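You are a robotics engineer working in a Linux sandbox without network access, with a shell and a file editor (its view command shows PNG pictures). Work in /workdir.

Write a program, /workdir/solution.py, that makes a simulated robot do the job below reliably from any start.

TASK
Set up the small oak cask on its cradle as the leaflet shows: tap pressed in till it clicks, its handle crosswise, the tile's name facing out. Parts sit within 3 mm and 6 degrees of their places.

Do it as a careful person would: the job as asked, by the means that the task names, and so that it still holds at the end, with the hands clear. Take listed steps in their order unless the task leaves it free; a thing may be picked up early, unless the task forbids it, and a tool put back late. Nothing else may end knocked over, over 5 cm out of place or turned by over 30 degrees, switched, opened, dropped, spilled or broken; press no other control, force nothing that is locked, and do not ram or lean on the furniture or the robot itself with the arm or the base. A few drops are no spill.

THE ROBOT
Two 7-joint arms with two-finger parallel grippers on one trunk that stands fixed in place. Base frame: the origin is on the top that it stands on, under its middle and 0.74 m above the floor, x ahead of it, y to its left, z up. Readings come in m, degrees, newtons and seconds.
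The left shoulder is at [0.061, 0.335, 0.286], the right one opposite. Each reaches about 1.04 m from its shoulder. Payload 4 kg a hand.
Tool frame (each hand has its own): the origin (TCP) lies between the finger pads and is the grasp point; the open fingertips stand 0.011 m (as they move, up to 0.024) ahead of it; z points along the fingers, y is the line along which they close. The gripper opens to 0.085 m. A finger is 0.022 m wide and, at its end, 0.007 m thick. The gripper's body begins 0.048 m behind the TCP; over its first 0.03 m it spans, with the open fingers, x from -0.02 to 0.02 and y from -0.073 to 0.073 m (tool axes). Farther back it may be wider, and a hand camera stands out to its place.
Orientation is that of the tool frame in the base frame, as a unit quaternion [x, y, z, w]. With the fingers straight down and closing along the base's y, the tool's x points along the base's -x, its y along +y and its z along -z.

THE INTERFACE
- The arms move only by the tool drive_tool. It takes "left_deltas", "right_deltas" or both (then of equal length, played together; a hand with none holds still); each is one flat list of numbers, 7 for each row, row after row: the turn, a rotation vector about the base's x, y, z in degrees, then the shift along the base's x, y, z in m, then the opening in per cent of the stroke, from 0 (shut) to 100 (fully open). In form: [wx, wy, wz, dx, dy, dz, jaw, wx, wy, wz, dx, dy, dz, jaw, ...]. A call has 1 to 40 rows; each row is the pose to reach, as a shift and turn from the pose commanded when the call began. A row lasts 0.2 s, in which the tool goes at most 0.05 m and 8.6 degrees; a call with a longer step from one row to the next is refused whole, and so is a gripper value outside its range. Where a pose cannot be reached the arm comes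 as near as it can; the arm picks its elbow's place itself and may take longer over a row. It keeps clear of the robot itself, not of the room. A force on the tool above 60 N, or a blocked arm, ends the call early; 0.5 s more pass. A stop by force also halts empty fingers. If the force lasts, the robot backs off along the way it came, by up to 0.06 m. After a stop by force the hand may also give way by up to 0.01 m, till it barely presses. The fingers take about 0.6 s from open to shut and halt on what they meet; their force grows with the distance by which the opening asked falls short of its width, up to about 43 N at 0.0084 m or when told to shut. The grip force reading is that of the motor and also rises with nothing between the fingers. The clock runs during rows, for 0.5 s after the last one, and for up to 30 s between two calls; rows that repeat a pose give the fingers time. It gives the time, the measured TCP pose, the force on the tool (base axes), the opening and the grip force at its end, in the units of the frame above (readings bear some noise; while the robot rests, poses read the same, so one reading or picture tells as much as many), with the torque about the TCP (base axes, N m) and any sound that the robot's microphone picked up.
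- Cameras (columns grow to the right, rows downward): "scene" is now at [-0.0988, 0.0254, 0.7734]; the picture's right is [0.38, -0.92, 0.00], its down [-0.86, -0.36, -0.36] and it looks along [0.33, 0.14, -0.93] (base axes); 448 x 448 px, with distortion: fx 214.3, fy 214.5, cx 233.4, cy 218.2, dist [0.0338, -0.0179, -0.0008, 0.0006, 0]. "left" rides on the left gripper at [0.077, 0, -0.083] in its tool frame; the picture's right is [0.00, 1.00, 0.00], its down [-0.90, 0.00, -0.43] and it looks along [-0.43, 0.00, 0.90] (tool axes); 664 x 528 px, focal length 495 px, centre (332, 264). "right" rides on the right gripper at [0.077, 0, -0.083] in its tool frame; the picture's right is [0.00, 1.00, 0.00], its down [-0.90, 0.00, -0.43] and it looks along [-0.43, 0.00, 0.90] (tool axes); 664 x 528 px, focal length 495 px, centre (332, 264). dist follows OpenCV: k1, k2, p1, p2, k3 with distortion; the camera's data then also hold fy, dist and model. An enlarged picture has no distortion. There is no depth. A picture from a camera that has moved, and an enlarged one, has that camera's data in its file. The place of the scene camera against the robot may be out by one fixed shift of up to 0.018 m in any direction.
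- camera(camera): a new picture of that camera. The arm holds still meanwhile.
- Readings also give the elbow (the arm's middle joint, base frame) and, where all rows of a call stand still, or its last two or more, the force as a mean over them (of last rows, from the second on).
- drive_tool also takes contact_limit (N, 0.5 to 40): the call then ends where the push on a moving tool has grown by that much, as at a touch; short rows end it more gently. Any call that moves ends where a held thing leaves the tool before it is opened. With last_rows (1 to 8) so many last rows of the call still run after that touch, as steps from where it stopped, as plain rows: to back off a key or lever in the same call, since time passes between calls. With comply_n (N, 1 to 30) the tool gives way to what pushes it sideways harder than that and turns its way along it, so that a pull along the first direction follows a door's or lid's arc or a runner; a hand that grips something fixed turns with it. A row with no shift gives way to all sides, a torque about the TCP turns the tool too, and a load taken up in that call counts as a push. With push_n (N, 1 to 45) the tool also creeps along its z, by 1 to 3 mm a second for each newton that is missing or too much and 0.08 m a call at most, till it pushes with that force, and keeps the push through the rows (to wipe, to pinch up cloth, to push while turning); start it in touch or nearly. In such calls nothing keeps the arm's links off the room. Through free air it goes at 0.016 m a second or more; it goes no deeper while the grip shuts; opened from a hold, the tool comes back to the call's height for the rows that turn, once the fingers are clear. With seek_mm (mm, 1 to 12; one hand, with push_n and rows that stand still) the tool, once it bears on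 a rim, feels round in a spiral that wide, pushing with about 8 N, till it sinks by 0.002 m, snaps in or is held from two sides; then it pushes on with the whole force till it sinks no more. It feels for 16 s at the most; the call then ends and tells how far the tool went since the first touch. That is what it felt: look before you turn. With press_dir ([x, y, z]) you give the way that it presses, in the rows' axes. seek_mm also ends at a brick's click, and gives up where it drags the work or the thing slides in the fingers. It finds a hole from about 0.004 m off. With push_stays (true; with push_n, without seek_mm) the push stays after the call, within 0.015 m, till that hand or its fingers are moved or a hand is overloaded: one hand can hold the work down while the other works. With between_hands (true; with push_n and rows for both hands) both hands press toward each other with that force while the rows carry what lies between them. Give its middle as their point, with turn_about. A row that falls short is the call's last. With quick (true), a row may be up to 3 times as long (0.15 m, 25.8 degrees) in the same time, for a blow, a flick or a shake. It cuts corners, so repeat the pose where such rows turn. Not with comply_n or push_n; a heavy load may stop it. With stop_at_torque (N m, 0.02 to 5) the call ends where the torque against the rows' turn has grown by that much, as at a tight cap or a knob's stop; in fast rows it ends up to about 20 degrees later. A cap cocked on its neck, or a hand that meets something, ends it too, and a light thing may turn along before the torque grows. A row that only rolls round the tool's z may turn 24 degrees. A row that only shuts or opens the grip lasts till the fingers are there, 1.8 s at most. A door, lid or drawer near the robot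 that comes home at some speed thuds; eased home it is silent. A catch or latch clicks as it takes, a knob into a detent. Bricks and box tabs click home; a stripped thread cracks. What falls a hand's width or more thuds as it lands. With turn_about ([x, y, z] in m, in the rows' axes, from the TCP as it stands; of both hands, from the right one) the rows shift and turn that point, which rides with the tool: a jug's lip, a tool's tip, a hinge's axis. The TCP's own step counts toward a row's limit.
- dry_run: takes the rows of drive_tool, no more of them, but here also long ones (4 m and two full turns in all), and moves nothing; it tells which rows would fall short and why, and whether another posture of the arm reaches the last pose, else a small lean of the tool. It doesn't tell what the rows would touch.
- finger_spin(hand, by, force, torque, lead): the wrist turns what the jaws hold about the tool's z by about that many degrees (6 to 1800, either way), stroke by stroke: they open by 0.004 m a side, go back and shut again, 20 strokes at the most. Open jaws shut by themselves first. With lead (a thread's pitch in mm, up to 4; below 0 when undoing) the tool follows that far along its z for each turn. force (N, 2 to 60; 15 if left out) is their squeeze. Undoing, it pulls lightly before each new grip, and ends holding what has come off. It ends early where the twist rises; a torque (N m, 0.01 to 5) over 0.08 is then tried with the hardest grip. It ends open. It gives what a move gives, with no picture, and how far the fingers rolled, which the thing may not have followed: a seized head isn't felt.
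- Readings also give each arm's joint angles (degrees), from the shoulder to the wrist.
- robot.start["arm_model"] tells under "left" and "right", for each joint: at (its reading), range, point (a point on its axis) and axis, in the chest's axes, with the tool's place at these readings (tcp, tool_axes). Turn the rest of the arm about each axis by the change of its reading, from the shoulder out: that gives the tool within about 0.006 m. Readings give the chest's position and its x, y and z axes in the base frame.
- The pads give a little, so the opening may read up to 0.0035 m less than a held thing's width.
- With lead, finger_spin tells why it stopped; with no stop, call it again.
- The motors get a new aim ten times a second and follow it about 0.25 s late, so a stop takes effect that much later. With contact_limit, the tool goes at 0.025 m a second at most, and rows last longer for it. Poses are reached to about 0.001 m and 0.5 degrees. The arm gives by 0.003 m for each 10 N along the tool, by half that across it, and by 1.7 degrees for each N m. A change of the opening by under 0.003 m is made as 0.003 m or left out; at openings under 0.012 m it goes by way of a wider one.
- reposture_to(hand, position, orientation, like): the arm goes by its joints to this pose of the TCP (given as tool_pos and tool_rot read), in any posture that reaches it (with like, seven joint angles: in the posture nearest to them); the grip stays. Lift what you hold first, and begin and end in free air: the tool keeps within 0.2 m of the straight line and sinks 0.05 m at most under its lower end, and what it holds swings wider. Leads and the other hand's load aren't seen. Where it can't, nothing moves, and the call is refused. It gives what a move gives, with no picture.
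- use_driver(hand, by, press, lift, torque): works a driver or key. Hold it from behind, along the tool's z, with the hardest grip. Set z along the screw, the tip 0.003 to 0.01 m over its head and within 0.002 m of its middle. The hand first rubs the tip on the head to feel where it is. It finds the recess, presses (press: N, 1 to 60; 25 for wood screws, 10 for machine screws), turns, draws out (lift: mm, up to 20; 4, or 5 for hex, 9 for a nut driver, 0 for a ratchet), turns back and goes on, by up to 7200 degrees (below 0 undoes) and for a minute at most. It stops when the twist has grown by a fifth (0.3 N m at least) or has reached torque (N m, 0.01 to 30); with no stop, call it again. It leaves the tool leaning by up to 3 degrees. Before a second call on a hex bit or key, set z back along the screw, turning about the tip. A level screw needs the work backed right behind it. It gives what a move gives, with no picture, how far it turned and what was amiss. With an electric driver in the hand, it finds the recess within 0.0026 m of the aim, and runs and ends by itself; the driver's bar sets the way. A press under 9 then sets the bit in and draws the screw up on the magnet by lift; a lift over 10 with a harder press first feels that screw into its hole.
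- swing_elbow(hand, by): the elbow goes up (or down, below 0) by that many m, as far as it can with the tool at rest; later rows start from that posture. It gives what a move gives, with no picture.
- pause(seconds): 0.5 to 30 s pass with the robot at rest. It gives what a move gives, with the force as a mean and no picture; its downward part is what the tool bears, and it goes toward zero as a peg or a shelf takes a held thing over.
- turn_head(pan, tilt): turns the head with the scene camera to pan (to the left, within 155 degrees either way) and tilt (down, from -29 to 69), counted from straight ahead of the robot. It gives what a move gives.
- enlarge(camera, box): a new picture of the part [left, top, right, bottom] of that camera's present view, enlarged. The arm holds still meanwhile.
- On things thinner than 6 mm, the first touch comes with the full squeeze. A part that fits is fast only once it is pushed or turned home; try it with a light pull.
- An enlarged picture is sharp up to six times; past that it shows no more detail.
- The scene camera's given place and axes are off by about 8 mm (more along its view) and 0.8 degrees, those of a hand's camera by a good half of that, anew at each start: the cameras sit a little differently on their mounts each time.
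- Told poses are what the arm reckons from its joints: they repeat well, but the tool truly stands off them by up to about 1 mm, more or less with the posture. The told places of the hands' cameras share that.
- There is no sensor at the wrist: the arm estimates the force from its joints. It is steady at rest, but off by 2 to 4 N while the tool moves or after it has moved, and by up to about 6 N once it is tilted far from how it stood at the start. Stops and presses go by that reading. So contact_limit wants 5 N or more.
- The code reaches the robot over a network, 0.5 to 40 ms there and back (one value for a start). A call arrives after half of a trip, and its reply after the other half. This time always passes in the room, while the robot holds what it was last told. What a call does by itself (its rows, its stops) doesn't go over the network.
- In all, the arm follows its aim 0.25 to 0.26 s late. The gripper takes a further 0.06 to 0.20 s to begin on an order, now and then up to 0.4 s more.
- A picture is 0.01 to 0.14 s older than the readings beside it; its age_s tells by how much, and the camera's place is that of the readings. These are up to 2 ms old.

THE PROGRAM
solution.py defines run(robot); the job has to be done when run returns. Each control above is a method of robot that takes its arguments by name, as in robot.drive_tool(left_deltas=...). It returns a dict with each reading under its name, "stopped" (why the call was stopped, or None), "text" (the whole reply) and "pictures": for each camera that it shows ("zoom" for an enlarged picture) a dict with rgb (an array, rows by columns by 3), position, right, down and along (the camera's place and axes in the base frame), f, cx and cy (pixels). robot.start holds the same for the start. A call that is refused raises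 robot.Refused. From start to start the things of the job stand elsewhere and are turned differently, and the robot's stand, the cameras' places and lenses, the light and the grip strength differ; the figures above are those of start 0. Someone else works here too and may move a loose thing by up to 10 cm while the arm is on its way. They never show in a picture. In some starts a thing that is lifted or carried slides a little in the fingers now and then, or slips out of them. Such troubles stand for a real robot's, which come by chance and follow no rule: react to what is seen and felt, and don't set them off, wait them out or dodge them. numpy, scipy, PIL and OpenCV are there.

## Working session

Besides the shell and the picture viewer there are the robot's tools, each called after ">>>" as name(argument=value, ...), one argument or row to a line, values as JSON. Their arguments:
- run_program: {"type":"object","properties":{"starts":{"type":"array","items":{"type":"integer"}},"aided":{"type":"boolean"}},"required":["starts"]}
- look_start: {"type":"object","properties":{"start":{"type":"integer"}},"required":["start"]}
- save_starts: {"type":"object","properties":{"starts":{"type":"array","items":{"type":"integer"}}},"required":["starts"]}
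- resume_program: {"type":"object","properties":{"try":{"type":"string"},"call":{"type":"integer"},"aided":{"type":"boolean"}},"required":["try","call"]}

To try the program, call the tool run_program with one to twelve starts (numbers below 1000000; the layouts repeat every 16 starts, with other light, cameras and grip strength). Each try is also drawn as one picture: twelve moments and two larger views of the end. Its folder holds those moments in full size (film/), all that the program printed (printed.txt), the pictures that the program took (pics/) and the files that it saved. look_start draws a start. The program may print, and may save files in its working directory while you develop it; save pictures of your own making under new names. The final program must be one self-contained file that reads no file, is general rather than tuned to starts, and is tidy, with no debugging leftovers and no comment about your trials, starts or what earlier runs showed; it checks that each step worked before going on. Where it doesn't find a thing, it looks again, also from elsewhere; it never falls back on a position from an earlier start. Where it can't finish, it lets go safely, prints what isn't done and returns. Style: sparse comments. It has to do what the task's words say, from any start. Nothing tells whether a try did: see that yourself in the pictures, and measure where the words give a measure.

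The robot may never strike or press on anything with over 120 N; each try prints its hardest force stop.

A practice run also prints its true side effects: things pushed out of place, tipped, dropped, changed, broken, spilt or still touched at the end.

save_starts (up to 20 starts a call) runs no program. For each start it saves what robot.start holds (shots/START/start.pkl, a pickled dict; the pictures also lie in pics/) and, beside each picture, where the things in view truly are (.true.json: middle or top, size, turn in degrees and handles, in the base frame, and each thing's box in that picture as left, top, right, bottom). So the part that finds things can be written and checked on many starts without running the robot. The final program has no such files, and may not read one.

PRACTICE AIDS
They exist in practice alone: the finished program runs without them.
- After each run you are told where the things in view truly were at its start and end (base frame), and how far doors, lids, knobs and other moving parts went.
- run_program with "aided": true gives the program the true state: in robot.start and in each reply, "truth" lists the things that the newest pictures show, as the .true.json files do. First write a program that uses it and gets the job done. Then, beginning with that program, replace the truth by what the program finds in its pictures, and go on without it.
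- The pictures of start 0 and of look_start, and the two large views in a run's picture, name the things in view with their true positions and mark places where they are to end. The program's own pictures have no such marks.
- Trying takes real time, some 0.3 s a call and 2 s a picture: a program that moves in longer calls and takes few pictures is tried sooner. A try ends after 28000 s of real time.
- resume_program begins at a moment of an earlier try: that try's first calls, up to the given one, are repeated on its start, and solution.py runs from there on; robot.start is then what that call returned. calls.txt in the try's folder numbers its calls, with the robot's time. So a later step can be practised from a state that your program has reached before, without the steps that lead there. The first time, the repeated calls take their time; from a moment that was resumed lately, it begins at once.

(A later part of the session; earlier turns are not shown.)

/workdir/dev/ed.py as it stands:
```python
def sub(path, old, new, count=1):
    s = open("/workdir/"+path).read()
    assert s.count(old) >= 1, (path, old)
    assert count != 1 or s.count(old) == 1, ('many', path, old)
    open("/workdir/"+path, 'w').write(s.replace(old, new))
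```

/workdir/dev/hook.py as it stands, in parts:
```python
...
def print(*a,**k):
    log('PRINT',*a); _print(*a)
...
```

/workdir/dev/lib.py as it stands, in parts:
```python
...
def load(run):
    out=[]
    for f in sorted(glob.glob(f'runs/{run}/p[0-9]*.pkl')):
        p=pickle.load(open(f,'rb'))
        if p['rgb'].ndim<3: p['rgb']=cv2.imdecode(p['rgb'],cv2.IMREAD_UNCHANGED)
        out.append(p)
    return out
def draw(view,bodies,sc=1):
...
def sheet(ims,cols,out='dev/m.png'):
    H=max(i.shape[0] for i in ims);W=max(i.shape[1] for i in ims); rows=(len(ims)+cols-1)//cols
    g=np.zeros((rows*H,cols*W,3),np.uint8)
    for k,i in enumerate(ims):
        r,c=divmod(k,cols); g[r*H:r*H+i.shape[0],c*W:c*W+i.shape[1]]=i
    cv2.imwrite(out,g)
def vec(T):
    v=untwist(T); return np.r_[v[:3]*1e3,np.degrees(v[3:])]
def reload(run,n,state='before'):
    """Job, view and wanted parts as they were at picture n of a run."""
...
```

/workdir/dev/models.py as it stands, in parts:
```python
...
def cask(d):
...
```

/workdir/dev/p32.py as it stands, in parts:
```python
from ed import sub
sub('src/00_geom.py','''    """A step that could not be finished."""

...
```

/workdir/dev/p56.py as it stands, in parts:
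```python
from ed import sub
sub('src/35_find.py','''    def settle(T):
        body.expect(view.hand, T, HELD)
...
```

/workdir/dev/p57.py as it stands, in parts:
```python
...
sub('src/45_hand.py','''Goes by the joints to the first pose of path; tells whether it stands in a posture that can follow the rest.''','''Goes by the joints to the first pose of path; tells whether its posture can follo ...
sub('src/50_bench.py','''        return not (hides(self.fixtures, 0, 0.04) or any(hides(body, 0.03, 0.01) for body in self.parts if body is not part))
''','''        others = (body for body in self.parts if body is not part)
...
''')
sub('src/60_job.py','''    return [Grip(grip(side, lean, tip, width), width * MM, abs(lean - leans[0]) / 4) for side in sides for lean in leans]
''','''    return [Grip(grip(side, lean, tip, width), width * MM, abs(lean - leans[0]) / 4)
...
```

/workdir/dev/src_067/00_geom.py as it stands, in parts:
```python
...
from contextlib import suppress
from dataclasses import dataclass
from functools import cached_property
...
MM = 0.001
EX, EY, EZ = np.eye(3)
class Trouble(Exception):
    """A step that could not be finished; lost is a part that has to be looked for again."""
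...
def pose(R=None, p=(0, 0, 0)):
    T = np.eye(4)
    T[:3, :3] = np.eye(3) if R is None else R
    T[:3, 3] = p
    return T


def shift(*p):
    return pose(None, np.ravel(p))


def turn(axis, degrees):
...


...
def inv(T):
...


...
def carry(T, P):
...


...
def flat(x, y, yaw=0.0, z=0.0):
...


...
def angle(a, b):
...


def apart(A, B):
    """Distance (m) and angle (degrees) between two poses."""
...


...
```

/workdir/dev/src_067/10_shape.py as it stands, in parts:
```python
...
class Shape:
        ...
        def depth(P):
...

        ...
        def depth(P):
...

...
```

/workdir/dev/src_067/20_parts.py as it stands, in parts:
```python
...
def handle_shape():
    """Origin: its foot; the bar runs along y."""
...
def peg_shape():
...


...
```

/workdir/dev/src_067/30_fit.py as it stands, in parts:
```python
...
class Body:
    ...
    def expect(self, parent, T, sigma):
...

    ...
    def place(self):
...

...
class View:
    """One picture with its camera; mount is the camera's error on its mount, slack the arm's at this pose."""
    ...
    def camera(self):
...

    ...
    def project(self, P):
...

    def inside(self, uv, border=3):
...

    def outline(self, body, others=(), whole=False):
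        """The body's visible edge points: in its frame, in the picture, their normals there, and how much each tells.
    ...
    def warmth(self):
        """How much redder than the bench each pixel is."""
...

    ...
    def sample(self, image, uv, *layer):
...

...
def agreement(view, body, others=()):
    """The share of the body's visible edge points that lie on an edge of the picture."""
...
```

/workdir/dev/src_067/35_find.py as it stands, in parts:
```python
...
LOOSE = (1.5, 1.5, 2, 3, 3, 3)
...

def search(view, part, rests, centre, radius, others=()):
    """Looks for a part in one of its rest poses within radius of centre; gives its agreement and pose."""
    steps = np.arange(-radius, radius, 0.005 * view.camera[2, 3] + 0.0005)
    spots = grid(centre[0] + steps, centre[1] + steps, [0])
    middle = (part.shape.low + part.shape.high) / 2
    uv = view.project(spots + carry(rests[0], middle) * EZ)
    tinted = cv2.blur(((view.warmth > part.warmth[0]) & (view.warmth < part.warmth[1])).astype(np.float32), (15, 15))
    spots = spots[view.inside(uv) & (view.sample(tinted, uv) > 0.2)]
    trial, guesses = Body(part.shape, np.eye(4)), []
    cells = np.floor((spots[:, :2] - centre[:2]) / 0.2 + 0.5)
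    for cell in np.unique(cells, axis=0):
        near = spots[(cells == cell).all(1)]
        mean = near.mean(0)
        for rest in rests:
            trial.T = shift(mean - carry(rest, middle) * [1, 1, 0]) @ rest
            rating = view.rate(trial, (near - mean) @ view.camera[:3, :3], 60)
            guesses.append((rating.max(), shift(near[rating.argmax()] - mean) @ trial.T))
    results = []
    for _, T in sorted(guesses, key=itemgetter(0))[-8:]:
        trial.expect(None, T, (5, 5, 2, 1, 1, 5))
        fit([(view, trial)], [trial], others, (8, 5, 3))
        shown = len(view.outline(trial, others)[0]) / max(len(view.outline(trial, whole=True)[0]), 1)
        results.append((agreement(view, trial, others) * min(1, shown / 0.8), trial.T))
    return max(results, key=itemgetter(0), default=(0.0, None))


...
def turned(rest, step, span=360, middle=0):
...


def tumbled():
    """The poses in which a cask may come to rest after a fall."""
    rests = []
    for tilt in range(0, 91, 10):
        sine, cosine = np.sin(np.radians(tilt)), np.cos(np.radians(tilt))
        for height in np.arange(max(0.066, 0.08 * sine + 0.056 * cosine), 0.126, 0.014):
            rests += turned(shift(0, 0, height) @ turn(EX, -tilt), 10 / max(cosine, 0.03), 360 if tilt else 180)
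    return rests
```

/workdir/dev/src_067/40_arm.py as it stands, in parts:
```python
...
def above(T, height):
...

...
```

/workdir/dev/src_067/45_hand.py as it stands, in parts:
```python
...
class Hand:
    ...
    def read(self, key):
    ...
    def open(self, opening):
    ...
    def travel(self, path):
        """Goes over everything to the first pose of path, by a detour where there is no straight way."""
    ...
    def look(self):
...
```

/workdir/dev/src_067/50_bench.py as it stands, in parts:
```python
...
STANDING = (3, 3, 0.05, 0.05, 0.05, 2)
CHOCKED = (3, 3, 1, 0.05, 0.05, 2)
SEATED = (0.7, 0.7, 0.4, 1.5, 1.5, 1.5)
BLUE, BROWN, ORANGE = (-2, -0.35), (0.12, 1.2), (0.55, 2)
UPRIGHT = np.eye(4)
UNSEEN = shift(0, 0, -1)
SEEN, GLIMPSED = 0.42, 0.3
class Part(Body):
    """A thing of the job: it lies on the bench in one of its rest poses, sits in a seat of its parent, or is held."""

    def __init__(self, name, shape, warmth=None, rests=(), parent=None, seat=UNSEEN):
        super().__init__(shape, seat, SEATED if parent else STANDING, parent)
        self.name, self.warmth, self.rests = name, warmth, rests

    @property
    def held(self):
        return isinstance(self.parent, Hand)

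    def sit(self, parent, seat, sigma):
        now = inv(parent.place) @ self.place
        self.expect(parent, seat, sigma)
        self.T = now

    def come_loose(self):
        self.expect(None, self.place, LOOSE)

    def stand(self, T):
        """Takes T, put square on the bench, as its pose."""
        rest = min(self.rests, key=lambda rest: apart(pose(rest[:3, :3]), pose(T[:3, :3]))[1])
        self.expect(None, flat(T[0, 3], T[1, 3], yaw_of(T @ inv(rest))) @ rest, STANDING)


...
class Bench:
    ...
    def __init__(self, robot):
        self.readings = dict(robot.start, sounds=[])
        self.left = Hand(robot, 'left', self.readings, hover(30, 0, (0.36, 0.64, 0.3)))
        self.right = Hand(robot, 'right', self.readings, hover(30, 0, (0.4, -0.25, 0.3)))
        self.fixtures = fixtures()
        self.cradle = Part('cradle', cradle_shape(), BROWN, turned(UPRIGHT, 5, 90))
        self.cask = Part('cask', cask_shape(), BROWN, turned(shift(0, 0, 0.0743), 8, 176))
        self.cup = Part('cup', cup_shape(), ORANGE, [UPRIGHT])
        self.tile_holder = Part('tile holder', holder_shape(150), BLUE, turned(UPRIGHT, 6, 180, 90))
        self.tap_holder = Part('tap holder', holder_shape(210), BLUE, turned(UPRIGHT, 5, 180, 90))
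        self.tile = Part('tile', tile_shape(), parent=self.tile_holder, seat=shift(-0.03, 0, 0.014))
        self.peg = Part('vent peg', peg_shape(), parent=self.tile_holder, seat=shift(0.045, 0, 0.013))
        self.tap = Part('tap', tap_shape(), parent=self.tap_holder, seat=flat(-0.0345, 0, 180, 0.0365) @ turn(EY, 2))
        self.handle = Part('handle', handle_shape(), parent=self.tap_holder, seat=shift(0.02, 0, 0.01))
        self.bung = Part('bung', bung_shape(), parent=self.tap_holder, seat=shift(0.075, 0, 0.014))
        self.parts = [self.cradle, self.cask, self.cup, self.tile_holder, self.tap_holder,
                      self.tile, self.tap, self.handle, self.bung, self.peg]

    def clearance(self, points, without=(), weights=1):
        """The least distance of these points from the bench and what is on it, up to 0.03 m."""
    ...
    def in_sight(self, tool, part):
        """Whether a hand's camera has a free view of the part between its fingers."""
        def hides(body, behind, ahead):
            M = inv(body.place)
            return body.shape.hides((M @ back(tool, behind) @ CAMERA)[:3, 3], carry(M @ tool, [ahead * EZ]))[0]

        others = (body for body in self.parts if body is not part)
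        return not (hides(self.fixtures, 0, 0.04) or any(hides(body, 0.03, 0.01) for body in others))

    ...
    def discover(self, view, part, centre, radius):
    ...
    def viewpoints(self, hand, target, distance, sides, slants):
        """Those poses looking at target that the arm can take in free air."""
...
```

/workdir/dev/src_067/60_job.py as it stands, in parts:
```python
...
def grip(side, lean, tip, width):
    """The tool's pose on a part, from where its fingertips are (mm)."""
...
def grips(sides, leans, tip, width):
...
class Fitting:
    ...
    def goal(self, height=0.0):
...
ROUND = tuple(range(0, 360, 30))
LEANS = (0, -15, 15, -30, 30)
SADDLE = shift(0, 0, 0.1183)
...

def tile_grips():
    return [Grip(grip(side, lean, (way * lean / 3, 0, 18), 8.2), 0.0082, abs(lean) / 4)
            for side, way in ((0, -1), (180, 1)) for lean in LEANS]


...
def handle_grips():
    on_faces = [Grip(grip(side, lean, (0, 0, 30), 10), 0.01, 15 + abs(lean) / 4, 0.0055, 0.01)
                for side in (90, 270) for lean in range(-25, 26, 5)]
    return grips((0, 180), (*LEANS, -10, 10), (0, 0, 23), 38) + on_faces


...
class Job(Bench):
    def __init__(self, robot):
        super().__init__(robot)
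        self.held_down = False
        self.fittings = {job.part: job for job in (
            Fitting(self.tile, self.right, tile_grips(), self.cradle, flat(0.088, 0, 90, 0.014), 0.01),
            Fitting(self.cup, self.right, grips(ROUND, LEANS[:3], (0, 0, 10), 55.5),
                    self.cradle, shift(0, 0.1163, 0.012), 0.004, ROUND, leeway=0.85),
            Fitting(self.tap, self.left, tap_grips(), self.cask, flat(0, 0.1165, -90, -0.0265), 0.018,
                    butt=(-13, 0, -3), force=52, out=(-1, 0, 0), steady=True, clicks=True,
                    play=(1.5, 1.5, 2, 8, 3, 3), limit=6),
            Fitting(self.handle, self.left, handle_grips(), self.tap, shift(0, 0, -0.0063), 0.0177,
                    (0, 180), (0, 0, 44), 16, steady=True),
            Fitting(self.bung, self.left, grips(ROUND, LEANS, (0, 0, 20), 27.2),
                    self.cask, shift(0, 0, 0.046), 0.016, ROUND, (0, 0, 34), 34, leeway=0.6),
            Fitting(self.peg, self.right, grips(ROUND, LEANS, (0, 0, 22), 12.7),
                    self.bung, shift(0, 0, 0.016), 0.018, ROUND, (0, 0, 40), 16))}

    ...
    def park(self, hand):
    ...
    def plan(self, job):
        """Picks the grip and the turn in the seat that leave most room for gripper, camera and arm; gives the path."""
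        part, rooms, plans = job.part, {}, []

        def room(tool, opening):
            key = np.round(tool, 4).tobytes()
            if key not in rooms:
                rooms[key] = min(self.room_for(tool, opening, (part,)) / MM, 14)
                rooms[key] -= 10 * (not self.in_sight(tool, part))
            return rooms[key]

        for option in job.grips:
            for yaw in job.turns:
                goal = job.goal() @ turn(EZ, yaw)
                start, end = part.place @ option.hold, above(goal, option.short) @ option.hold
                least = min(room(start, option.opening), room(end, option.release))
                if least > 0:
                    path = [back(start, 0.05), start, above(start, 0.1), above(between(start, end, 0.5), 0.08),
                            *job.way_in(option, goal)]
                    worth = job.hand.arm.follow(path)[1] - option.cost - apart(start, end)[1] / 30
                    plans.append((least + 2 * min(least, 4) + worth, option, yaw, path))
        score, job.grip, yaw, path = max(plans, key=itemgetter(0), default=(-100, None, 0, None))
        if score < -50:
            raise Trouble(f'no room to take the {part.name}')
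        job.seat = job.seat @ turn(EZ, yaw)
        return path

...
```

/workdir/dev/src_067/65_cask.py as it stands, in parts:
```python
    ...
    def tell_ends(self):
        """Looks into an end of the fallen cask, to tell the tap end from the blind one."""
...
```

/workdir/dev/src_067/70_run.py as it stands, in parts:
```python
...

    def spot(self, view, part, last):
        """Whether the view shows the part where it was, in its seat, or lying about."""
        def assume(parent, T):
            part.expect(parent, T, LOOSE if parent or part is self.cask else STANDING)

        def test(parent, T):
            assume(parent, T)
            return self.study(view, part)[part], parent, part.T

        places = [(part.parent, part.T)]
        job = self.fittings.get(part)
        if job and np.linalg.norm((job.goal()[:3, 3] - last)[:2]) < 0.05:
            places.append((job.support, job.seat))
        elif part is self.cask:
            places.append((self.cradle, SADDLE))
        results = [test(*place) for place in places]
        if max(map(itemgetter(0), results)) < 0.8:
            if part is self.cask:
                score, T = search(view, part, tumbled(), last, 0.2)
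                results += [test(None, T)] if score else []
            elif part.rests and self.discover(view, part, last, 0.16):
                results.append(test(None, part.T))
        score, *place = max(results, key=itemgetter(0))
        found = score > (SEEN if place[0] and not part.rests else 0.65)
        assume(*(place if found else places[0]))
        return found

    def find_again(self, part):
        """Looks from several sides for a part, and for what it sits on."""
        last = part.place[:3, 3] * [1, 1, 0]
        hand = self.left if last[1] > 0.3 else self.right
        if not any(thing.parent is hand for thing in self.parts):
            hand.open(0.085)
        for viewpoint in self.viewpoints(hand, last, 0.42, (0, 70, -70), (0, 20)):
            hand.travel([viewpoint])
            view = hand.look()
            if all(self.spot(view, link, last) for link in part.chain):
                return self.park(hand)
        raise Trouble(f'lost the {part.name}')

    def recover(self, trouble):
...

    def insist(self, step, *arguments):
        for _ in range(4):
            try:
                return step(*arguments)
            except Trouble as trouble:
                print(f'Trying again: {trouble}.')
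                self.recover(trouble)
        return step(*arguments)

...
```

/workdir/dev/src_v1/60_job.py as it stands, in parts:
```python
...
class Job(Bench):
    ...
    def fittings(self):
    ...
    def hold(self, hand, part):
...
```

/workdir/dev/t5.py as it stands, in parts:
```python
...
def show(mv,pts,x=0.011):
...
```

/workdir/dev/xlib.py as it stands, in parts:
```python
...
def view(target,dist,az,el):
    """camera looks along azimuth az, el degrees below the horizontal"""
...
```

View /workdir/dev/m.png

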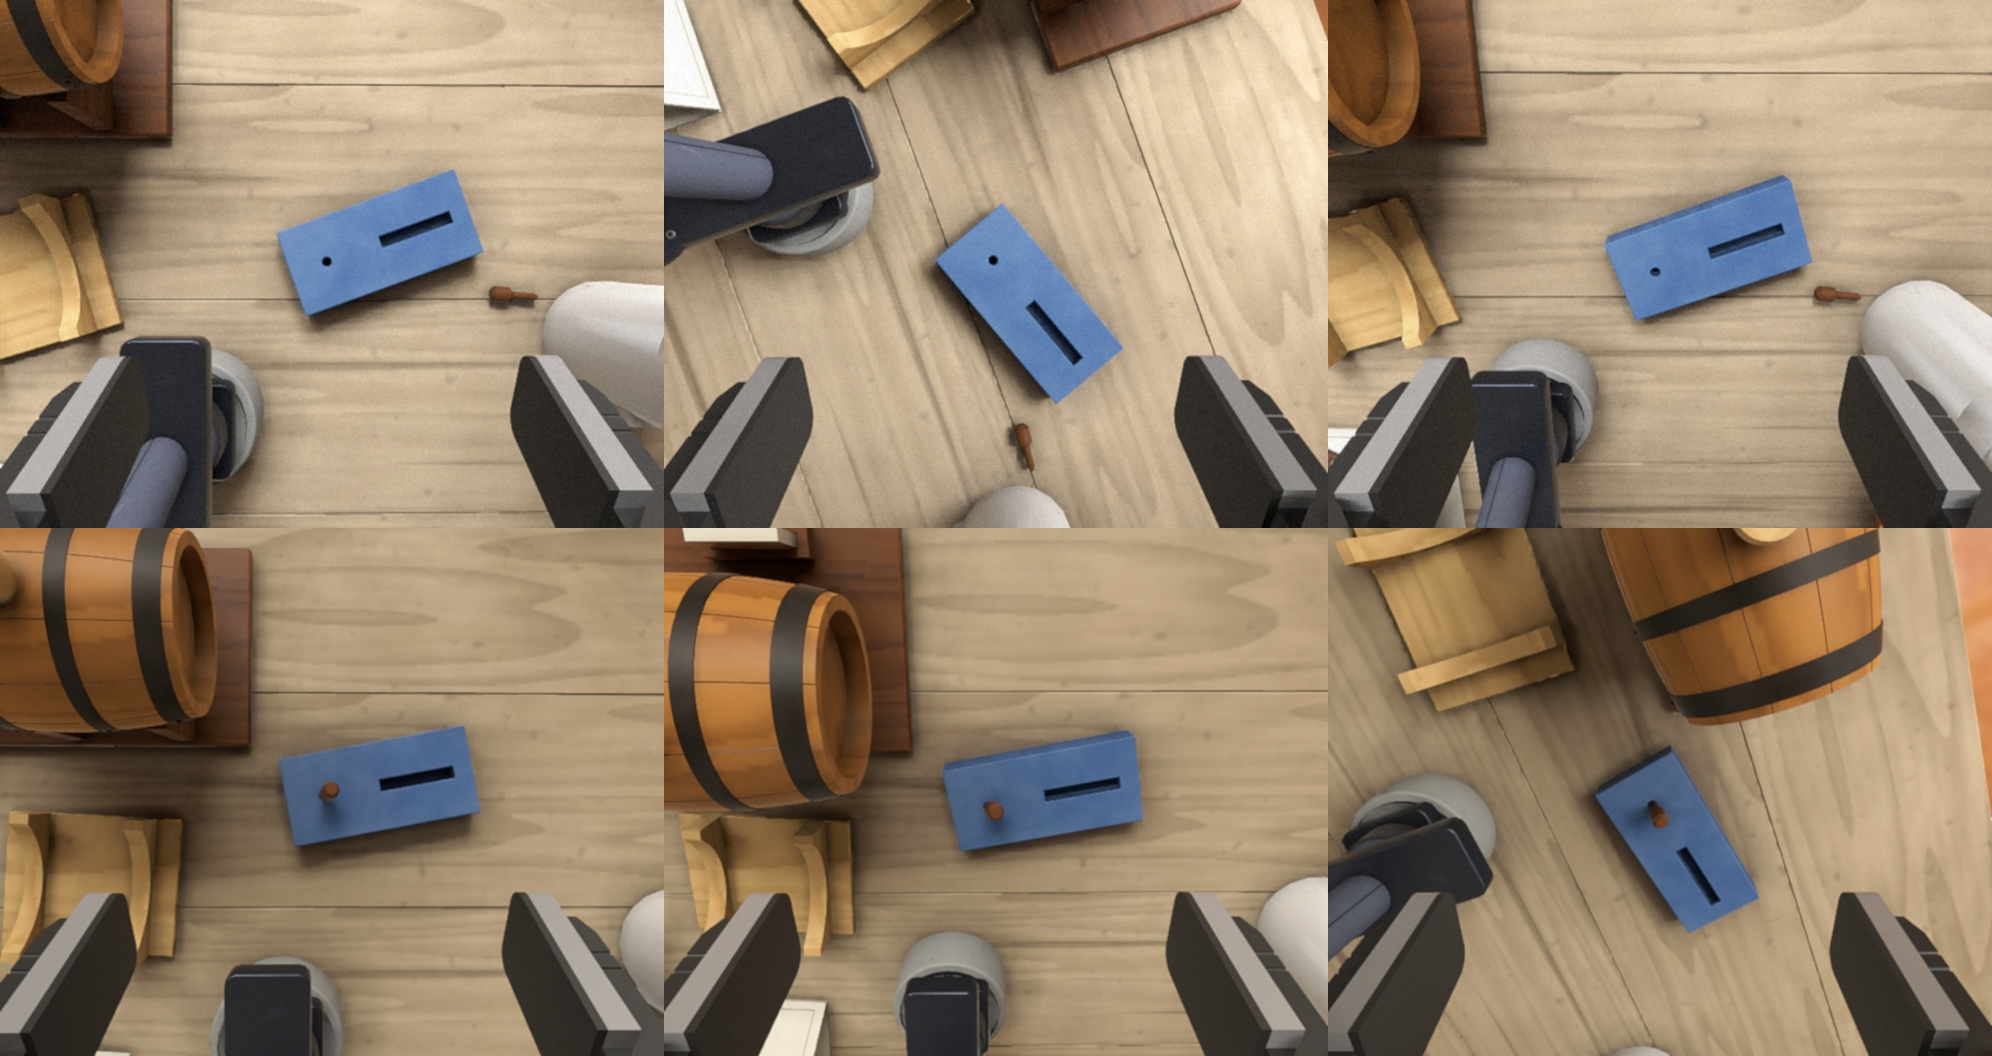

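```bash
cd /workdir && cat dev/ed.py && cat > dev/p58.py <<'E'
from ed import sub
sub('src/35_find.py','''def search(view, part, rests, centre, radius, others=()):
    """Looks for a part in one of its rest poses within radius of centre; gives its agreement and pose."""
''','''def landings(view, spots, others):
    """The spots raised onto the board or holder that stands there, without those that the view cannot show."""
    for other in others:
        M = inv(other.place)
        for level in (0.0108, 0.024):
            spots[other.shape.depth(carry(M, spots + 0.002 * EZ)) > 0, 2] = level
        spots = spots[~other.shape.hides(carry(M, view.camera[:3, 3]), carry(M, spots + 0.006 * EZ))]
    return spots


def search(view, part, rests, centre, radius, others=(), play=(5, 5, 2, 1, 1, 5)):
    """Looks for a part in one of its rest poses within radius of centre; gives its agreement and pose."""
''')
sub('src/35_find.py','''    spots = spots[view.inside(uv) & (view.sample(tinted, uv) > 0.2)]
''','''    spots = landings(view, spots[view.inside(uv) & (view.sample(tinted, uv) > 0.2)], others)
''')
sub('src/35_find.py','trial.expect(None, T, (5, 5, 2, 1, 1, 5))','trial.expect(None, T, play)')
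sub('src/35_find.py','''def tumbled():''','''def toppled(height, tilt=0):
    """The poses of a small part that lies on its side, with its foot so many mm high and its top raised by tilt."""
    return turned(shift(0, 0, height * MM) @ turn(EY, tilt - 90), 10)


def tumbled():''')
sub('src/50_bench.py','''    """A thing of the job: it lies on the bench in one of its rest poses, sits in a seat of its parent, or is held."""

    def __init__(self, name, shape, warmth=None, rests=(), parent=None, seat=UNSEEN):
        super().__init__(shape, seat, SEATED if parent else STANDING, parent)
        self.name, self.warmth, self.rests = name, warmth, rests
''','''    """A thing of the job: it lies on the bench in one of its rest poses, sits in a seat of its parent, or is held."""

    def __init__(self, name, shape, warmth=None, rests=(), parent=None, seat=UNSEEN):
        super().__init__(shape, seat, SEATED if parent else STANDING, parent)
        self.name, self.warmth, self.rests = name, warmth, rests
        self.seats = [(parent, seat)] if parent else []
''')
E
echo; grep -n "rests" src/*.py
```

```text
def sub(path, old, new, count=1):
    s = open("/workdir/"+path).read()
    assert s.count(old) >= 1, (path, old)
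    assert count != 1 or s.count(old) == 1, ('many', path, old)
    open("/workdir/"+path, 'w').write(s.replace(old, new))

src/35_find.py:86:def search(view, part, rests, centre, radius, others=()):
src/35_find.py:91:    uv = view.project(spots + carry(rests[0], middle) * EZ)
src/35_find.py:99:        for rest in rests:
src/35_find.py:137:    rests = []
src/35_find.py:141:            rests += turned(shift(0, 0, height) @ turn(EX, -tilt), 10 / max(cosine, 0.03), 360 if tilt else 180)
src/35_find.py:142:    return rests
src/50_bench.py:17:    def __init__(self, name, shape, warmth=None, rests=(), parent=None, seat=UNSEEN):
src/50_bench.py:19:        self.name, self.warmth, self.rests = name, warmth, rests
src/50_bench.py:35:        rest = min(self.rests, key=lambda rest: apart(pose(rest[:3, :3]), pose(T[:3, :3]))[1])
src/50_bench.py:124:        score, T = search(view, part, part.rests, centre, radius)
src/70_run.py:24:            elif part.rests and self.discover(view, part, last, 0.16):
src/70_run.py:27:        found = score > (SEEN if place[0] and not part.rests else 0.65)
```

```bash
cd /workdir && cat > dev/p58.py <<'E'
from ed import sub
sub('src/35_find.py','''def search(view, part, rests, centre, radius, others=()):
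    """Looks for a part in one of its rest poses within radius of centre; gives its agreement and pose."""
''','''def landings(view, spots, others):
    """The spots raised onto the board or holder that stands there, without those that the view cannot show."""
    for other in others:
        M = inv(other.place)
        for level in (0.0108, 0.024):
            spots[other.shape.depth(carry(M, spots + 0.002 * EZ)) > 0, 2] = level
        spots = spots[~other.shape.hides(carry(M, view.camera[:3, 3]), carry(M, spots + 0.006 * EZ))]
    return spots


def search(view, part, rests, centre, radius, others=(), play=(5, 5, 2, 1, 1, 5)):
    """Looks for a part in one of its rest poses within radius of centre; gives its agreement and pose."""
''')
sub('src/35_find.py','''    spots = spots[view.inside(uv) & (view.sample(tinted, uv) > 0.2)]
''','''    spots = landings(view, spots[view.inside(uv) & (view.sample(tinted, uv) > 0.2)], others)
''')
sub('src/35_find.py','trial.expect(None, T, (5, 5, 2, 1, 1, 5))','trial.expect(None, T, play)')
sub('src/35_find.py','''def tumbled():''','''def toppled(height, tilt=0):
    """The poses of a small part on its side, with the middle of its foot height (mm) up and its top raised by tilt."""
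    return turned(shift(0, 0, height * MM) @ turn(EY, tilt - 90), 10)


def tumbled():''')
sub('src/50_bench.py','''    """A thing of the job: it lies on the bench in one of its rest poses, sits in a seat of its parent, or is held."""

    def __init__(self, name, shape, warmth=None, rests=(), parent=None, seat=UNSEEN):
        super().__init__(shape, seat, SEATED if parent else STANDING, parent)
        self.name, self.warmth, self.rests = name, warmth, rests
''','''    """A thing of the job: it rests on the bench, sits in a seat of its parent, is held, or lies as it may fall."""

    def __init__(self, name, shape, warmth=BROWN, rests=(), parent=None, seat=UNSEEN, falls=()):
        super().__init__(shape, seat, SEATED if parent else STANDING, parent)
        self.name, self.warmth, self.rests, self.falls = name, warmth, rests, falls
''')
sub('src/50_bench.py','''seat=shift(0.045, 0, 0.013))''','''seat=shift(0.045, 0, 0.013),
                        falls=toppled(6.35))''')
sub('src/50_bench.py','''seat=shift(0.02, 0, 0.01))''','''seat=shift(0.02, 0, 0.01),
                           falls=toppled(5.2))''')
sub('src/50_bench.py','''seat=shift(0.075, 0, 0.014))''','''seat=shift(0.075, 0, 0.014),
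                         falls=[*toppled(9.8, 9), UPRIGHT])''')
sub('src/50_bench.py','hides(self.fixtures, 0, 0.04)','hides(self.fixtures, 0, 0.06)')
s=open('/workdir/src/70_run.py').read()
a=s.index('    def spot('); b=s.index('    def insist(')
new='''    def spot(self, view, part, last):
        """Whether the view shows the part where it was, where it came from, in its seat, or lying about."""
        def test(parent, T, sigma):
            part.expect(parent, T, sigma)
            return self.study(view, part)[part], parent, part.T, sigma

        def near(T):
            return np.linalg.norm((T[:3, 3] - last)[:2]) < 0.05

        job = self.fittings.get(part)
        places = [(part.parent, part.T, LOOSE if part.parent or part is self.cask else STANDING)]
        if job and job.source is not None and near(job.source):
            places.append((None, job.source, PERCHED))
        if job and near(job.goal()):
            places.append((job.support, job.seat, LOOSE))
        if part is self.cask:
            places.append((self.cradle, SADDLE, LOOSE))
        results = [test(*place) for place in places]
        if max(map(itemgetter(0), results)) < 0.8:
            if part is self.cask:
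                score, T = search(view, part, tumbled(), last, 0.2)
                results += [test(None, T, LOOSE)] if score else []
            elif part.falls:
                others = [body for body in (self.fixtures, *self.parts) if body is not part]
                score, T = search(view, part, part.falls, last, 0.25, others, STANDING)
                results += [test(None, T, STANDING)] if score > 0.65 else []
            elif part.rests and self.discover(view, part, last, 0.16):
                results.append(test(None, part.T, STANDING))
        score, *place = max(results, key=itemgetter(0))
        found = score > (SEEN if place[0] and not part.rests else 0.65)
        part.expect(*(place if found else places[0]))
        return found

    def find_again(self, part):
        """Looks from several sides for a part, and for what it sits on."""
        last = part.place[:3, 3] * [1, 1, 0]
        hand = self.left if last[1] > 0.3 else self.right
        if not any(thing.parent is hand for thing in self.parts):
            hand.open(0.085)
        for viewpoint in self.viewpoints(hand, last, 0.42, (0, 70, -70), (0, 20) if part.rests else (20, 35, 0)):
            hand.travel([viewpoint])
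            view = hand.look()
            if all(self.spot(view, link, last) for link in part.chain):
                return self.park(hand)
        raise Trouble(f'lost the {part.name}')

    def recover(self, trouble):
        """Takes the hands out of the way, and looks for whatever has been moved or dropped."""
        lost = trouble.lost
        for part, job in self.fittings.items():
            if part.held and job.hand.width < job.grip.width / 2:
                part.expect(None, above(part.place, -part.place[2, 3]), STANDING)
                lost = part
        if apart(self.cask.T, SADDLE)[0] > 0.006 and self.cask.parent is self.cradle:
            lost = self.cask
        self.park(self.left)
        self.park(self.right)
        if lost:
            self.find_again(lost)
        if lost is self.cask and not lost.parent:
            self.tell_ends()

'''
open('/workdir/src/70_run.py','w').write(s[:a]+new+s[b:])
sub('src/50_bench.py','''SEATED = (0.7''','''PERCHED = (1.5, 1.5, 3, 8, 8, 2)
SEATED = (0.7''')
E
PYTHONPATH=dev python3 dev/p58.py && cat > dev/t64.py <<'E'
exec(open('dev/lib.py').read())
ims=[]
for run,c,ns in (('067_start234',193,(198,200,202,204,206,208)),('067_start229',191,(196,198,200,202,204,206))):
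    st=pickle.load(open(f'runs/{run}/c{c}.pkl','rb'))
    for n in ns:
        j,v,w=reload(run,n)
        p=j.peg; j.fittings[p].source=st['extra']['vent peg'][0]
        p.expect(None,above(p.place,-p.place[2,3]),STANDING); last=p.place[:3,3].copy()
        sc=[]
        o=j.study
        def study(*a):
            r=o(*a); sc.append(round(r[p],2)); return r
        j.study=study
        t=time.time(); f=j.spot(v,p,last)
        print(run,n,f,sc,vec(p.place),'axis',p.place[:3,2],round(time.time()-t,1))
        uv=v.project(carry(p.place,0.02*EZ)).astype(int); im=draw(v,[p],3)
        x,y=np.clip(uv*3-150,0,[664*3-300,528*3-300]); ims.append(im[y:y+300,x:x+300])
    print(vec(st['extra']['vent peg'][0]))
sheet(ims,6)
E
python3 dev/t64.py
```

```text
067_start234 198 True [np.float64(0.55), np.float64(0.55), np.float64(0.85)] [  92.96 -276.58    6.35  -73.33  -66.58  -73.33] axis [0.1 1.  0. ] 0.9
067_start234 200 True [np.float64(0.6), np.float64(0.5), np.float64(0.81)] [  93.49 -276.98    6.35  -73.08  -66.75  -73.08] axis [0.09 1.   0.  ] 0.7
067_start234 202 True [np.float64(0.55), np.float64(0.55), np.float64(0.86)] [  93.18 -276.48    6.35  -72.99  -66.81  -72.99] axis [0.09 1.   0.  ] 0.8
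067_start234 204 True [np.float64(0.05), np.float64(0.6), np.float64(0.92)] [  93.04 -276.11    6.35  -73.48  -66.48  -73.48] axis [ 0.1   0.99 -0.  ] 0.8
067_start234 206 True [np.float64(0.08), np.float64(0.5), np.float64(0.99)] [  92.88 -277.03    6.35  -73.31  -66.59  -73.32] axis [0.1 1.  0. ] 0.6
067_start234 208 True [np.float64(0.08), np.float64(0.55), np.float64(0.96)] [  94.21 -237.14    6.35   66.11  -71.26   66.11] axis [-0.07 -1.    0.  ] 1.0
[ 123.15 -103.21   13.19   -0.3    -0.6   109.86]
067_start229 196 True [np.float64(0.8), np.float64(0.8)] [184.41 -34.23  -0.     0.39  -0.28 100.67] axis [ 0.   -0.01  1.  ] 0.0
067_start229 198 True [np.float64(0.8), np.float64(0.75)] [184.17 -34.42  -0.     0.39  -0.28 100.67] axis [ 0.   -0.01  1.  ] 0.0
067_start229 200 True [np.float64(0.8), np.float64(0.85)] [184.08 -34.5   13.06   0.37   0.15 100.67] axis [ 0.01 -0.    1.  ] 0.0
067_start229 202 True [np.float64(0.52), np.float64(0.75), np.float64(0.73)] [184.2  -34.73  12.92  10.48  -4.48 100.38] axis [ 0.08 -0.15  0.98] 1.1
067_start229 204 True [np.float64(0.7), np.float64(0.85)] [184.17 -34.92  13.16  12.67  -1.65 100.31] axis [ 0.13 -0.14  0.98] 0.1
067_start229 206 True [np.float64(0.75), np.float64(0.78), np.float64(0.67)] [184.59 -34.63  12.33   8.54   0.06 100.49] axis [ 0.1  -0.08  0.99] 1.4
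[184.07 -34.51  13.09   0.39  -0.15 100.67]
```

View /workdir/dev/m.png

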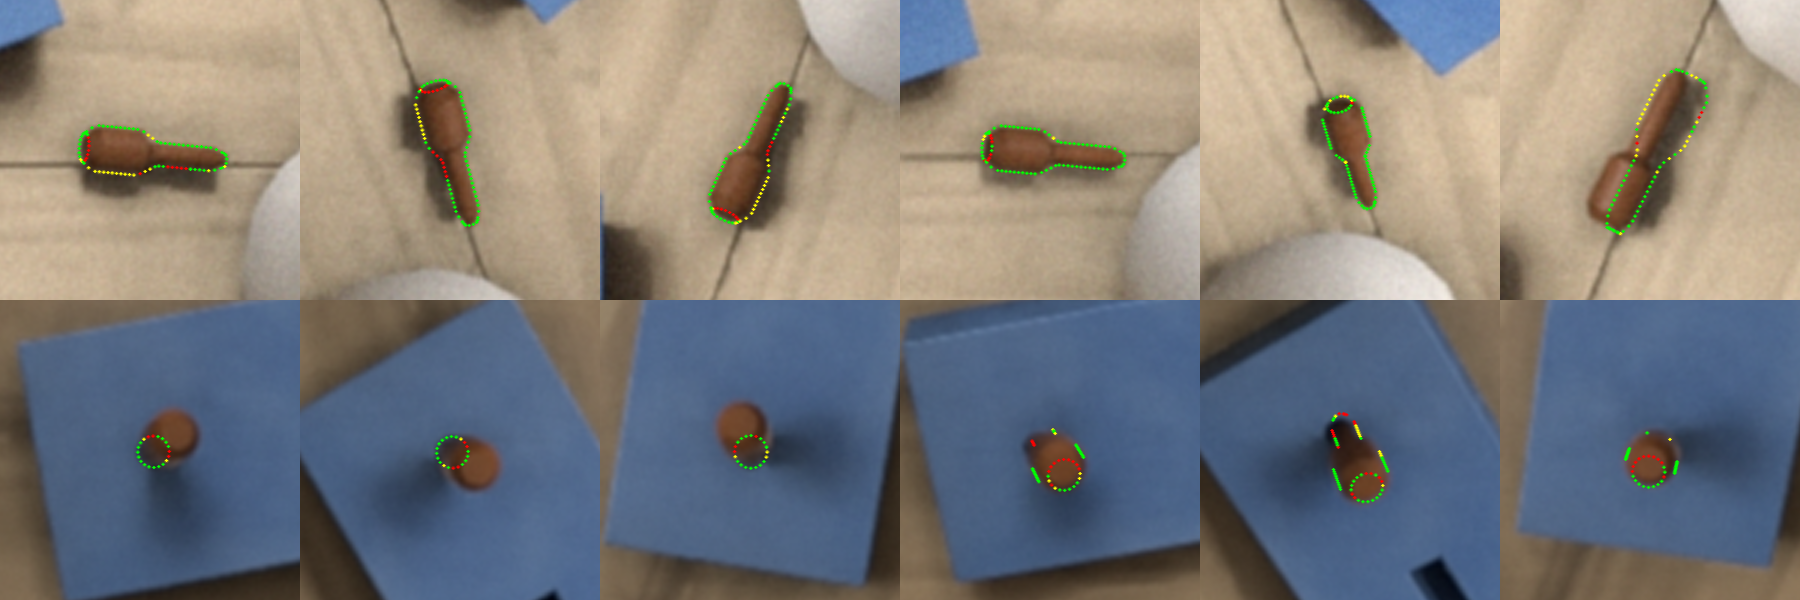

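```bash
cd /workdir && cat > dev/p59.py <<'E'
from ed import sub
sub('src/35_find.py','''def landings(view''','''def tint(view, body, warmth, others):
    """Near 1 where the body's edges have its colour on one side, as those of a shadow or a hole have not."""
    _, uv, normal, _ = view.outline(body, others)
    sides = view.sample(view.warmth, uv + 2.5 * np.array([normal, -normal]))
    return min(1, ((sides > warmth[0]) & (sides < warmth[1])).any(0).sum() / max(0.9 * len(uv), 1))


def landings(view''')
sub('src/35_find.py','''        results.append((agreement(view, trial, others) * min(1, shown / 0.8), trial.T))
''','''        score = agreement(view, trial, others) * tint(view, trial, part.warmth, others)
        results.append((score * min(1, shown / 0.8), trial.T))
''')
sub('src/70_run.py','''            return self.study(view, part)[part], parent, part.T, sigma
''','''            score = self.study(view, part)[part]
            return score * (tint(view, part, part.warmth, self.parts) if part.falls else 1), parent, part.T, sigma
''')
sub('src/50_bench.py','BLUE, BROWN, ORANGE = (-2, -0.35), (0.12, 1.2), (0.55, 2)','BLUE, BROWN, RED, ORANGE = (-2, -0.35), (0.12, 1.2), (0.3, 1.5), (0.55, 2)')
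sub('src/50_bench.py',"peg_shape(), parent","peg_shape(), RED, parent")
sub('src/50_bench.py',"handle_shape(), parent","handle_shape(), RED, parent")
E
PYTHONPATH=dev python3 dev/p59.py && python3 dev/t64.py && cat > dev/t65.py <<'E'
exec(open('dev/lib.py').read())
# tint of true poses of the big parts in the survey pictures
from collections import defaultdict
res=defaultdict(list)
for d in sorted(glob.glob('runs/06[367]_*')):
    run=d[5:]
    ps=sorted(int(f[-7:-4]) for f in glob.glob(d+'/p[0-9]*.pkl')); ss=sorted(int(f[-7:-4]) for f in glob.glob(d+'/s[0-9]*.pkl'))
    if not ss: continue
    j,v0,w=reload(run,ss[0])
    c=pickle.load(open(sorted(glob.glob(d+'/c[0-9]*.pkl'))[0],'rb'))
    for n in ps:
        if n>=ss[0]: break
        p=pickle.load(open(f'{d}/p{n:03d}.pkl','rb')); p['rgb']=cv2.imdecode(p['rgb'],cv2.IMREAD_UNCHANGED)
        h=getattr(j,p['hand']); h.mount.T=c['hands'][h.name]['mount']; j.readings[h.name+'_grip_width']=p['width']
        v=View(p,h)
        for q in ((j.tap_holder,) if h is j.left else (j.cradle,j.cask,j.cup,j.tile_holder)):
            if agreement(v,q)>0.68: res[q.name].append(tint(v,q,q.warmth,()))
for k,a in res.items(): print(k,len(a),np.percentile(a,[0,5,25,50]))
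E
python3 dev/t65.py
```

```text
067_start234 198 True [np.float64(0.55), np.float64(0.55), np.float64(0.85)] [  92.96 -276.58    6.35  -73.33  -66.58  -73.33] axis [0.1 1.  0. ] 0.7
067_start234 200 True [np.float64(0.6), np.float64(0.5), np.float64(0.81)] [  93.49 -276.98    6.35  -73.08  -66.75  -73.08] axis [0.09 1.   0.  ] 0.6
067_start234 202 True [np.float64(0.55), np.float64(0.55), np.float64(0.86)] [  93.18 -276.48    6.35  -72.99  -66.81  -72.99] axis [0.09 1.   0.  ] 0.5
067_start234 204 True [np.float64(0.05), np.float64(0.6), np.float64(0.92)] [  93.04 -276.11    6.35  -73.48  -66.48  -73.48] axis [ 0.1   0.99 -0.  ] 0.7
067_start234 206 True [np.float64(0.08), np.float64(0.5), np.float64(0.99)] [  92.88 -277.03    6.35  -73.31  -66.59  -73.32] axis [0.1 1.  0. ] 0.5
067_start234 208 True [np.float64(0.08), np.float64(0.55), np.float64(0.86)] [  93.49 -276.4     6.35  -73.41  -66.52  -73.41] axis [ 0.1  1.  -0. ] 0.7
[ 123.15 -103.21   13.19   -0.3    -0.6   109.86]
067_start229 196 False [np.float64(0.8), np.float64(0.8)] [184.66 -34.72   0.     0.39  -0.28 100.67] axis [ 0.   -0.01  1.  ] 0.8
067_start229 198 True [np.float64(0.8), np.float64(0.75), np.float64(0.69)] [ 125.56  105.93    6.35 -126.43   -1.87 -126.43] axis [1.   0.03 0.  ] 0.9
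067_start229 200 True [np.float64(0.8), np.float64(0.85), np.float64(0.71)] [ 125.59  105.68    6.35 -125.74   -3.34 -125.74] axis [1.   0.05 0.  ] 0.9
067_start229 202 True [np.float64(0.52), np.float64(0.75), np.float64(0.73)] [184.2  -34.73  12.92  10.48  -4.48 100.38] axis [ 0.08 -0.15  0.98] 1.1
067_start229 204 False [np.float64(0.7), np.float64(0.85)] [184.66 -34.72   0.     0.39  -0.28 100.67] axis [ 0.   -0.01  1.  ] 0.8
067_start229 206 True [np.float64(0.75), np.float64(0.78), np.float64(0.76)] [184.59 -34.63  12.33   8.54   0.06 100.49] axis [ 0.1  -0.08  0.99] 1.2
[184.07 -34.51  13.09   0.39  -0.15 100.67]
tap holder 106 [1. 1. 1. 1.]
cradle 108 [1. 1. 1. 1.]
cask 108 [1. 1. 1. 1.]
cup 101 [0.36 0.9  0.96 1.  ]
tile holder 108 [1. 1. 1. 1.]
```

```bash
cd /workdir && cat > dev/p60.py <<'E'
from ed import sub
sub('src/35_find.py','''        score = agreement(view, trial, others) * tint(view, trial, part.warmth, others)
''','''        score = agreement(view, trial, others) * (tint(view, trial, part.warmth, others) if part.falls else 1)
''')
sub('src/35_find.py',"as those of a shadow or a hole have not","as the edges of a shadow have not")
sub('src/70_run.py','''            score = self.study(view, part)[part]
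            return score * (tint(view, part, part.warmth, self.parts) if part.falls else 1), parent, part.T, sigma
''','''            return self.study(view, part)[part], parent, part.T, sigma
''')
sub('src/70_run.py','''        if max(map(itemgetter(0), results)) < 0.8:
            if part is self.cask:
                score, T = search(view, part, tumbled(), last, 0.2)
                results += [test(None, T, LOOSE)] if score else []
            elif part.falls:
                others = [body for body in (self.fixtures, *self.parts) if body is not part]
                score, T = search(view, part, part.falls, last, 0.25, others, STANDING)
                results += [test(None, T, STANDING)] if score > 0.65 else []
''','''        if part.falls:
            others = [body for body in (self.fixtures, *self.parts) if body is not part]
            score, T = search(view, part, part.falls, last, 0.25, others, STANDING)
            results += [(score, None, T, STANDING)] if score else []
        elif max(map(itemgetter(0), results)) < 0.8:
            if part is self.cask:
                score, T = search(view, part, tumbled(), last, 0.2)
                results += [test(None, T, LOOSE)] if score else []
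''')
sub('src/70_run.py','''    def find_again(self, part):''','''    def spot_closer(self, hand, view, part, last):
        """Looks once more, from nearer by, since little tells a small part from the wood's grain at a distance."""
        sight = view.camera[:3, 3] - carry(part.place, 0.02 * EZ)
        side, slant = np.degrees(np.arctan2(sight[1], sight[0])), angle(sight, EZ)
        for distance in (0.19, 0.24, 0.3):
            sides, slants = side + np.array([0, 40, -40, 90, -90]), (max(slant, 25), 15)
            for viewpoint in self.viewpoints(hand, carry(part.place, 0.02 * EZ), distance, sides, slants)[:1]:
                hand.travel([viewpoint])
                return self.spot(hand.look(), part, last)
        return True

    def find_again(self, part):''')
sub('src/70_run.py','''        last = part.place[:3, 3] * [1, 1, 0]
''','''        last, chain = part.place[:3, 3] * [1, 1, 0], part.chain
''')
sub('src/70_run.py','''            if all(self.spot(view, link, last) for link in part.chain):
                return self.park(hand)
''','''            if all(self.spot(view, link, last) for link in chain):
                if not part.falls or self.spot_closer(hand, view, part, last):
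                    return self.park(hand)
''')
sub('src/60_job.py','''def tile_grips():''','''def lying_grips(tip, width):
    """For a part that lies on its side: the fingers slant down to it from its top."""
    options = grips((0,), (45, 35, 55, 65), tip, width) + grips((180,), (-60, -70), tip, width)
    return [replace(option, cost=40 + option.cost) for option in options]


def tile_grips():''')
sub('src/00_geom.py','import dataclass','import dataclass, replace')
sub('src/60_job.py',"(0, 0, 23), 38) + on_faces","(0, 0, 23), 38) + on_faces + lying_grips((1.6, 0, 30), 38)")
sub('src/60_job.py',"grips(ROUND, LEANS, (0, 0, 20), 27.2),","grips(ROUND, LEANS, (0, 0, 20), 27.2) + lying_grips((-3, 0, 24), 27.2),")
sub('src/60_job.py',"grips(ROUND, LEANS, (0, 0, 22), 12.7),","grips(ROUND, LEANS, (0, 0, 22), 12.7) + lying_grips((0.7, 0, 26), 12.7),")
sub('src/60_job.py','''        if score < -50:
            raise''','''        if score < -50:
            job.hand = job.hand if job.steady else self.other(job.hand)
            raise''')
E
PYTHONPATH=dev python3 dev/p60.py && python3 dev/t64.py && cat > dev/t66.py <<'E'
exec(open('dev/lib.py').read())
# can lying parts be planned, over a grid of places and turns?
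j,v,w=reload('067_start234',198)
rng=np.random.default_rng(0)
for p in (j.peg,j.bung,j.handle):
    job=j.fittings[p]; keep=p.parent,p.T,p.sigma; h0=job.hand
    if p is j.bung: j.peg.T=UNSEEN
    ok=0;tot=0;out=[]
    while tot<30:
        x=rng.uniform(0.08,0.48); y=rng.uniform(-0.25,0.2) if p is j.peg else rng.uniform(0.2,0.65)
        p.expect(None,flat(x,y)@p.falls[rng.integers(36)],STANDING)
        if j.clearance(carry(p.place,[[0,0,0],[0,0,.02],[0,0,.04]])+[0,0,.005],(p,))<0.008: continue
        tot+=1; job.hand=h0; r='--'
        for k in range(2):
            try:
                path=j.plan(job); r=job.hand.name[0]+str(round(angle(job.grip.hold[:3,2],-EZ)*np.sign(job.grip.hold[0,0]))); ok+=1; break
            except Trouble: pass
        out.append(f'({x:.2f},{y:.2f},top {np.degrees(np.arctan2(p.T[1,2],p.T[0,2])):.0f}) {r}')
    print(p.name,ok,tot,*out,sep='; ')
    p.T=UNSEEN
E
python3 dev/t66.py
```

```text
067_start234 198 True [np.float64(0.55), np.float64(0.55)] [  92.7  -276.51    6.35  -74.06  -66.07  -74.06] axis [0.11 0.99 0.  ] 0.6
067_start234 200 True [np.float64(0.6), np.float64(0.5)] [  93.77 -276.93    6.35  -72.54  -67.12  -72.54] axis [0.08 1.   0.  ] 0.5
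067_start234 202 True [np.float64(0.55), np.float64(0.55)] [  93.42 -276.43    6.35  -72.44  -67.2   -72.44] axis [0.07 1.   0.  ] 0.5
067_start234 204 True [np.float64(0.05), np.float64(0.6)] [  93.   -276.18    6.35  -72.9   -66.88  -72.89] axis [ 0.09  1.   -0.  ] 0.7
067_start234 206 True [np.float64(0.08), np.float64(0.5)] [  92.63 -277.27    6.35  -73.82  -66.24  -73.82] axis [0.11 0.99 0.  ] 0.5
067_start234 208 True [np.float64(0.08), np.float64(0.55)] [  93.25 -276.14    6.35  -73.97  -66.14  -73.97] axis [ 0.11  0.99 -0.  ] 0.7
[ 123.15 -103.21   13.19   -0.3    -0.6   109.86]
067_start229 196 True [np.float64(0.8), np.float64(0.8)] [184.41 -34.23  -0.     0.39  -0.28 100.67] axis [ 0.   -0.01  1.  ] 0.8
067_start229 198 True [np.float64(0.8), np.float64(0.75)] [184.17 -34.42  -0.     0.39  -0.28 100.67] axis [ 0.   -0.01  1.  ] 0.8
067_start229 200 True [np.float64(0.8), np.float64(0.85)] [184.08 -34.5   13.06   0.37   0.15 100.67] axis [ 0.01 -0.    1.  ] 0.8
067_start229 202 True [np.float64(0.52), np.float64(0.75)] [184.2  -34.73  12.92  10.48  -4.48 100.38] axis [ 0.08 -0.15  0.98] 1.0
067_start229 204 True [np.float64(0.7), np.float64(0.85)] [184.17 -34.92  13.16  12.67  -1.65 100.31] axis [ 0.13 -0.14  0.98] 0.8
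067_start229 206 True [np.float64(0.75), np.float64(0.78)] [184.59 -34.63  12.33   8.54   0.06 100.49] axis [ 0.1  -0.08  0.99] 1.2
[184.07 -34.51  13.09   0.39  -0.15 100.67]
vent peg; 19; 30; (0.33,-0.13,top 110) r-70; (0.09,0.12,top 10) --; (0.45,0.02,top -20) r55; (0.41,-0.25,top 140) r-60; (0.09,0.08,top -60) --; (0.15,0.14,top 0) --; (0.20,-0.06,top -170) --; (0.36,-0.07,top -50) r45; (0.37,-0.01,top 40) l35; (0.20,-0.03,top -110) --; (0.45,-0.09,top -40) r45; (0.31,-0.11,top -110) --; (0.22,-0.07,top -150) --; (0.44,-0.15,top -110) r-60; (0.11,0.12,top -140) --; (0.39,-0.14,top -80) r45; (0.14,-0.05,top -40) --; (0.17,-0.23,top -80) r35; (0.24,-0.16,top -20) r-60; (0.31,-0.12,top 30) r-60; (0.35,-0.16,top -90) r-60; (0.23,-0.20,top -30) r-60; (0.46,-0.03,top 150) r65; (0.46,-0.04,top -10) r-60; (0.38,-0.03,top 150) --; (0.39,-0.06,top -170) r-70; (0.13,0.08,top -30) --; (0.45,0.19,top -50) r45; (0.43,0.19,top 0) l-60; (0.46,-0.18,top 180) r-70
bung; 23; 30; (0.44,0.57,top -10) l45; (0.27,0.30,top -40) --; (0.45,0.32,top -80) l30; (0.10,0.53,top -30) l30; (0.09,0.54,top -110) --; (0.29,0.62,top 90) l30; (0.42,0.23,top 20) l30; (0.22,0.39,top -50) --; (0.18,0.60,top 70) l30; (0.13,0.33,top 80) l30; (0.25,0.57,top -70) l30; (0.46,0.37,top -140) l-60; (0.30,0.47,top 0) l30; (0.14,0.38,top -60) r45; (0.44,0.22,top -150) --; (0.25,0.57,top -70) l30; (0.34,0.32,top 20) --; (0.36,0.62,top -80) l30; (0.43,0.23,top 40) l30; (0.47,0.55,top 170) l30; (0.20,0.32,top 180) --; (0.43,0.43,top -50) l30; (0.22,0.65,top -100) l-70; (0.15,0.60,top 110) l30; (0.40,0.50,top 180) l65; (0.45,0.54,top -20) l30; (0.42,0.31,top -160) l65; (0.35,0.52,top 50) l30; (0.15,0.38,top -40) l45; (0.30,0.46,top -40) --
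handle; 19; 30; (0.16,0.44,top -90) --; (0.12,0.64,top 180) l65; (0.47,0.47,top -90) l55; (0.21,0.28,top 130) --; (0.16,0.46,top -120) --; (0.32,0.63,top 30) l-60; (0.28,0.53,top 20) l-60; (0.15,0.37,top -30) l55; (0.24,0.59,top 80) l-60; (0.45,0.54,top 170) l-70; (0.45,0.26,top -150) --; (0.11,0.59,top 20) l55; (0.33,0.42,top 10) l-60; (0.36,0.41,top -100) --; (0.28,0.64,top -70) l65; (0.15,0.63,top 10) l65; (0.27,0.57,top -80) --; (0.32,0.49,top 170) --; (0.11,0.58,top -40) l45; (0.23,0.35,top -110) --; (0.39,0.42,top -10) l-60; (0.25,0.59,top -20) l55; (0.36,0.56,top 30) l-60; (0.40,0.35,top -150) --; (0.17,0.36,top -80) --; (0.38,0.58,top 70) l-60; (0.36,0.57,top 50) l-60; (0.47,0.58,top 0) l65; (0.47,0.64,top 150) l-60; (0.28,0.54,top 180) --
```

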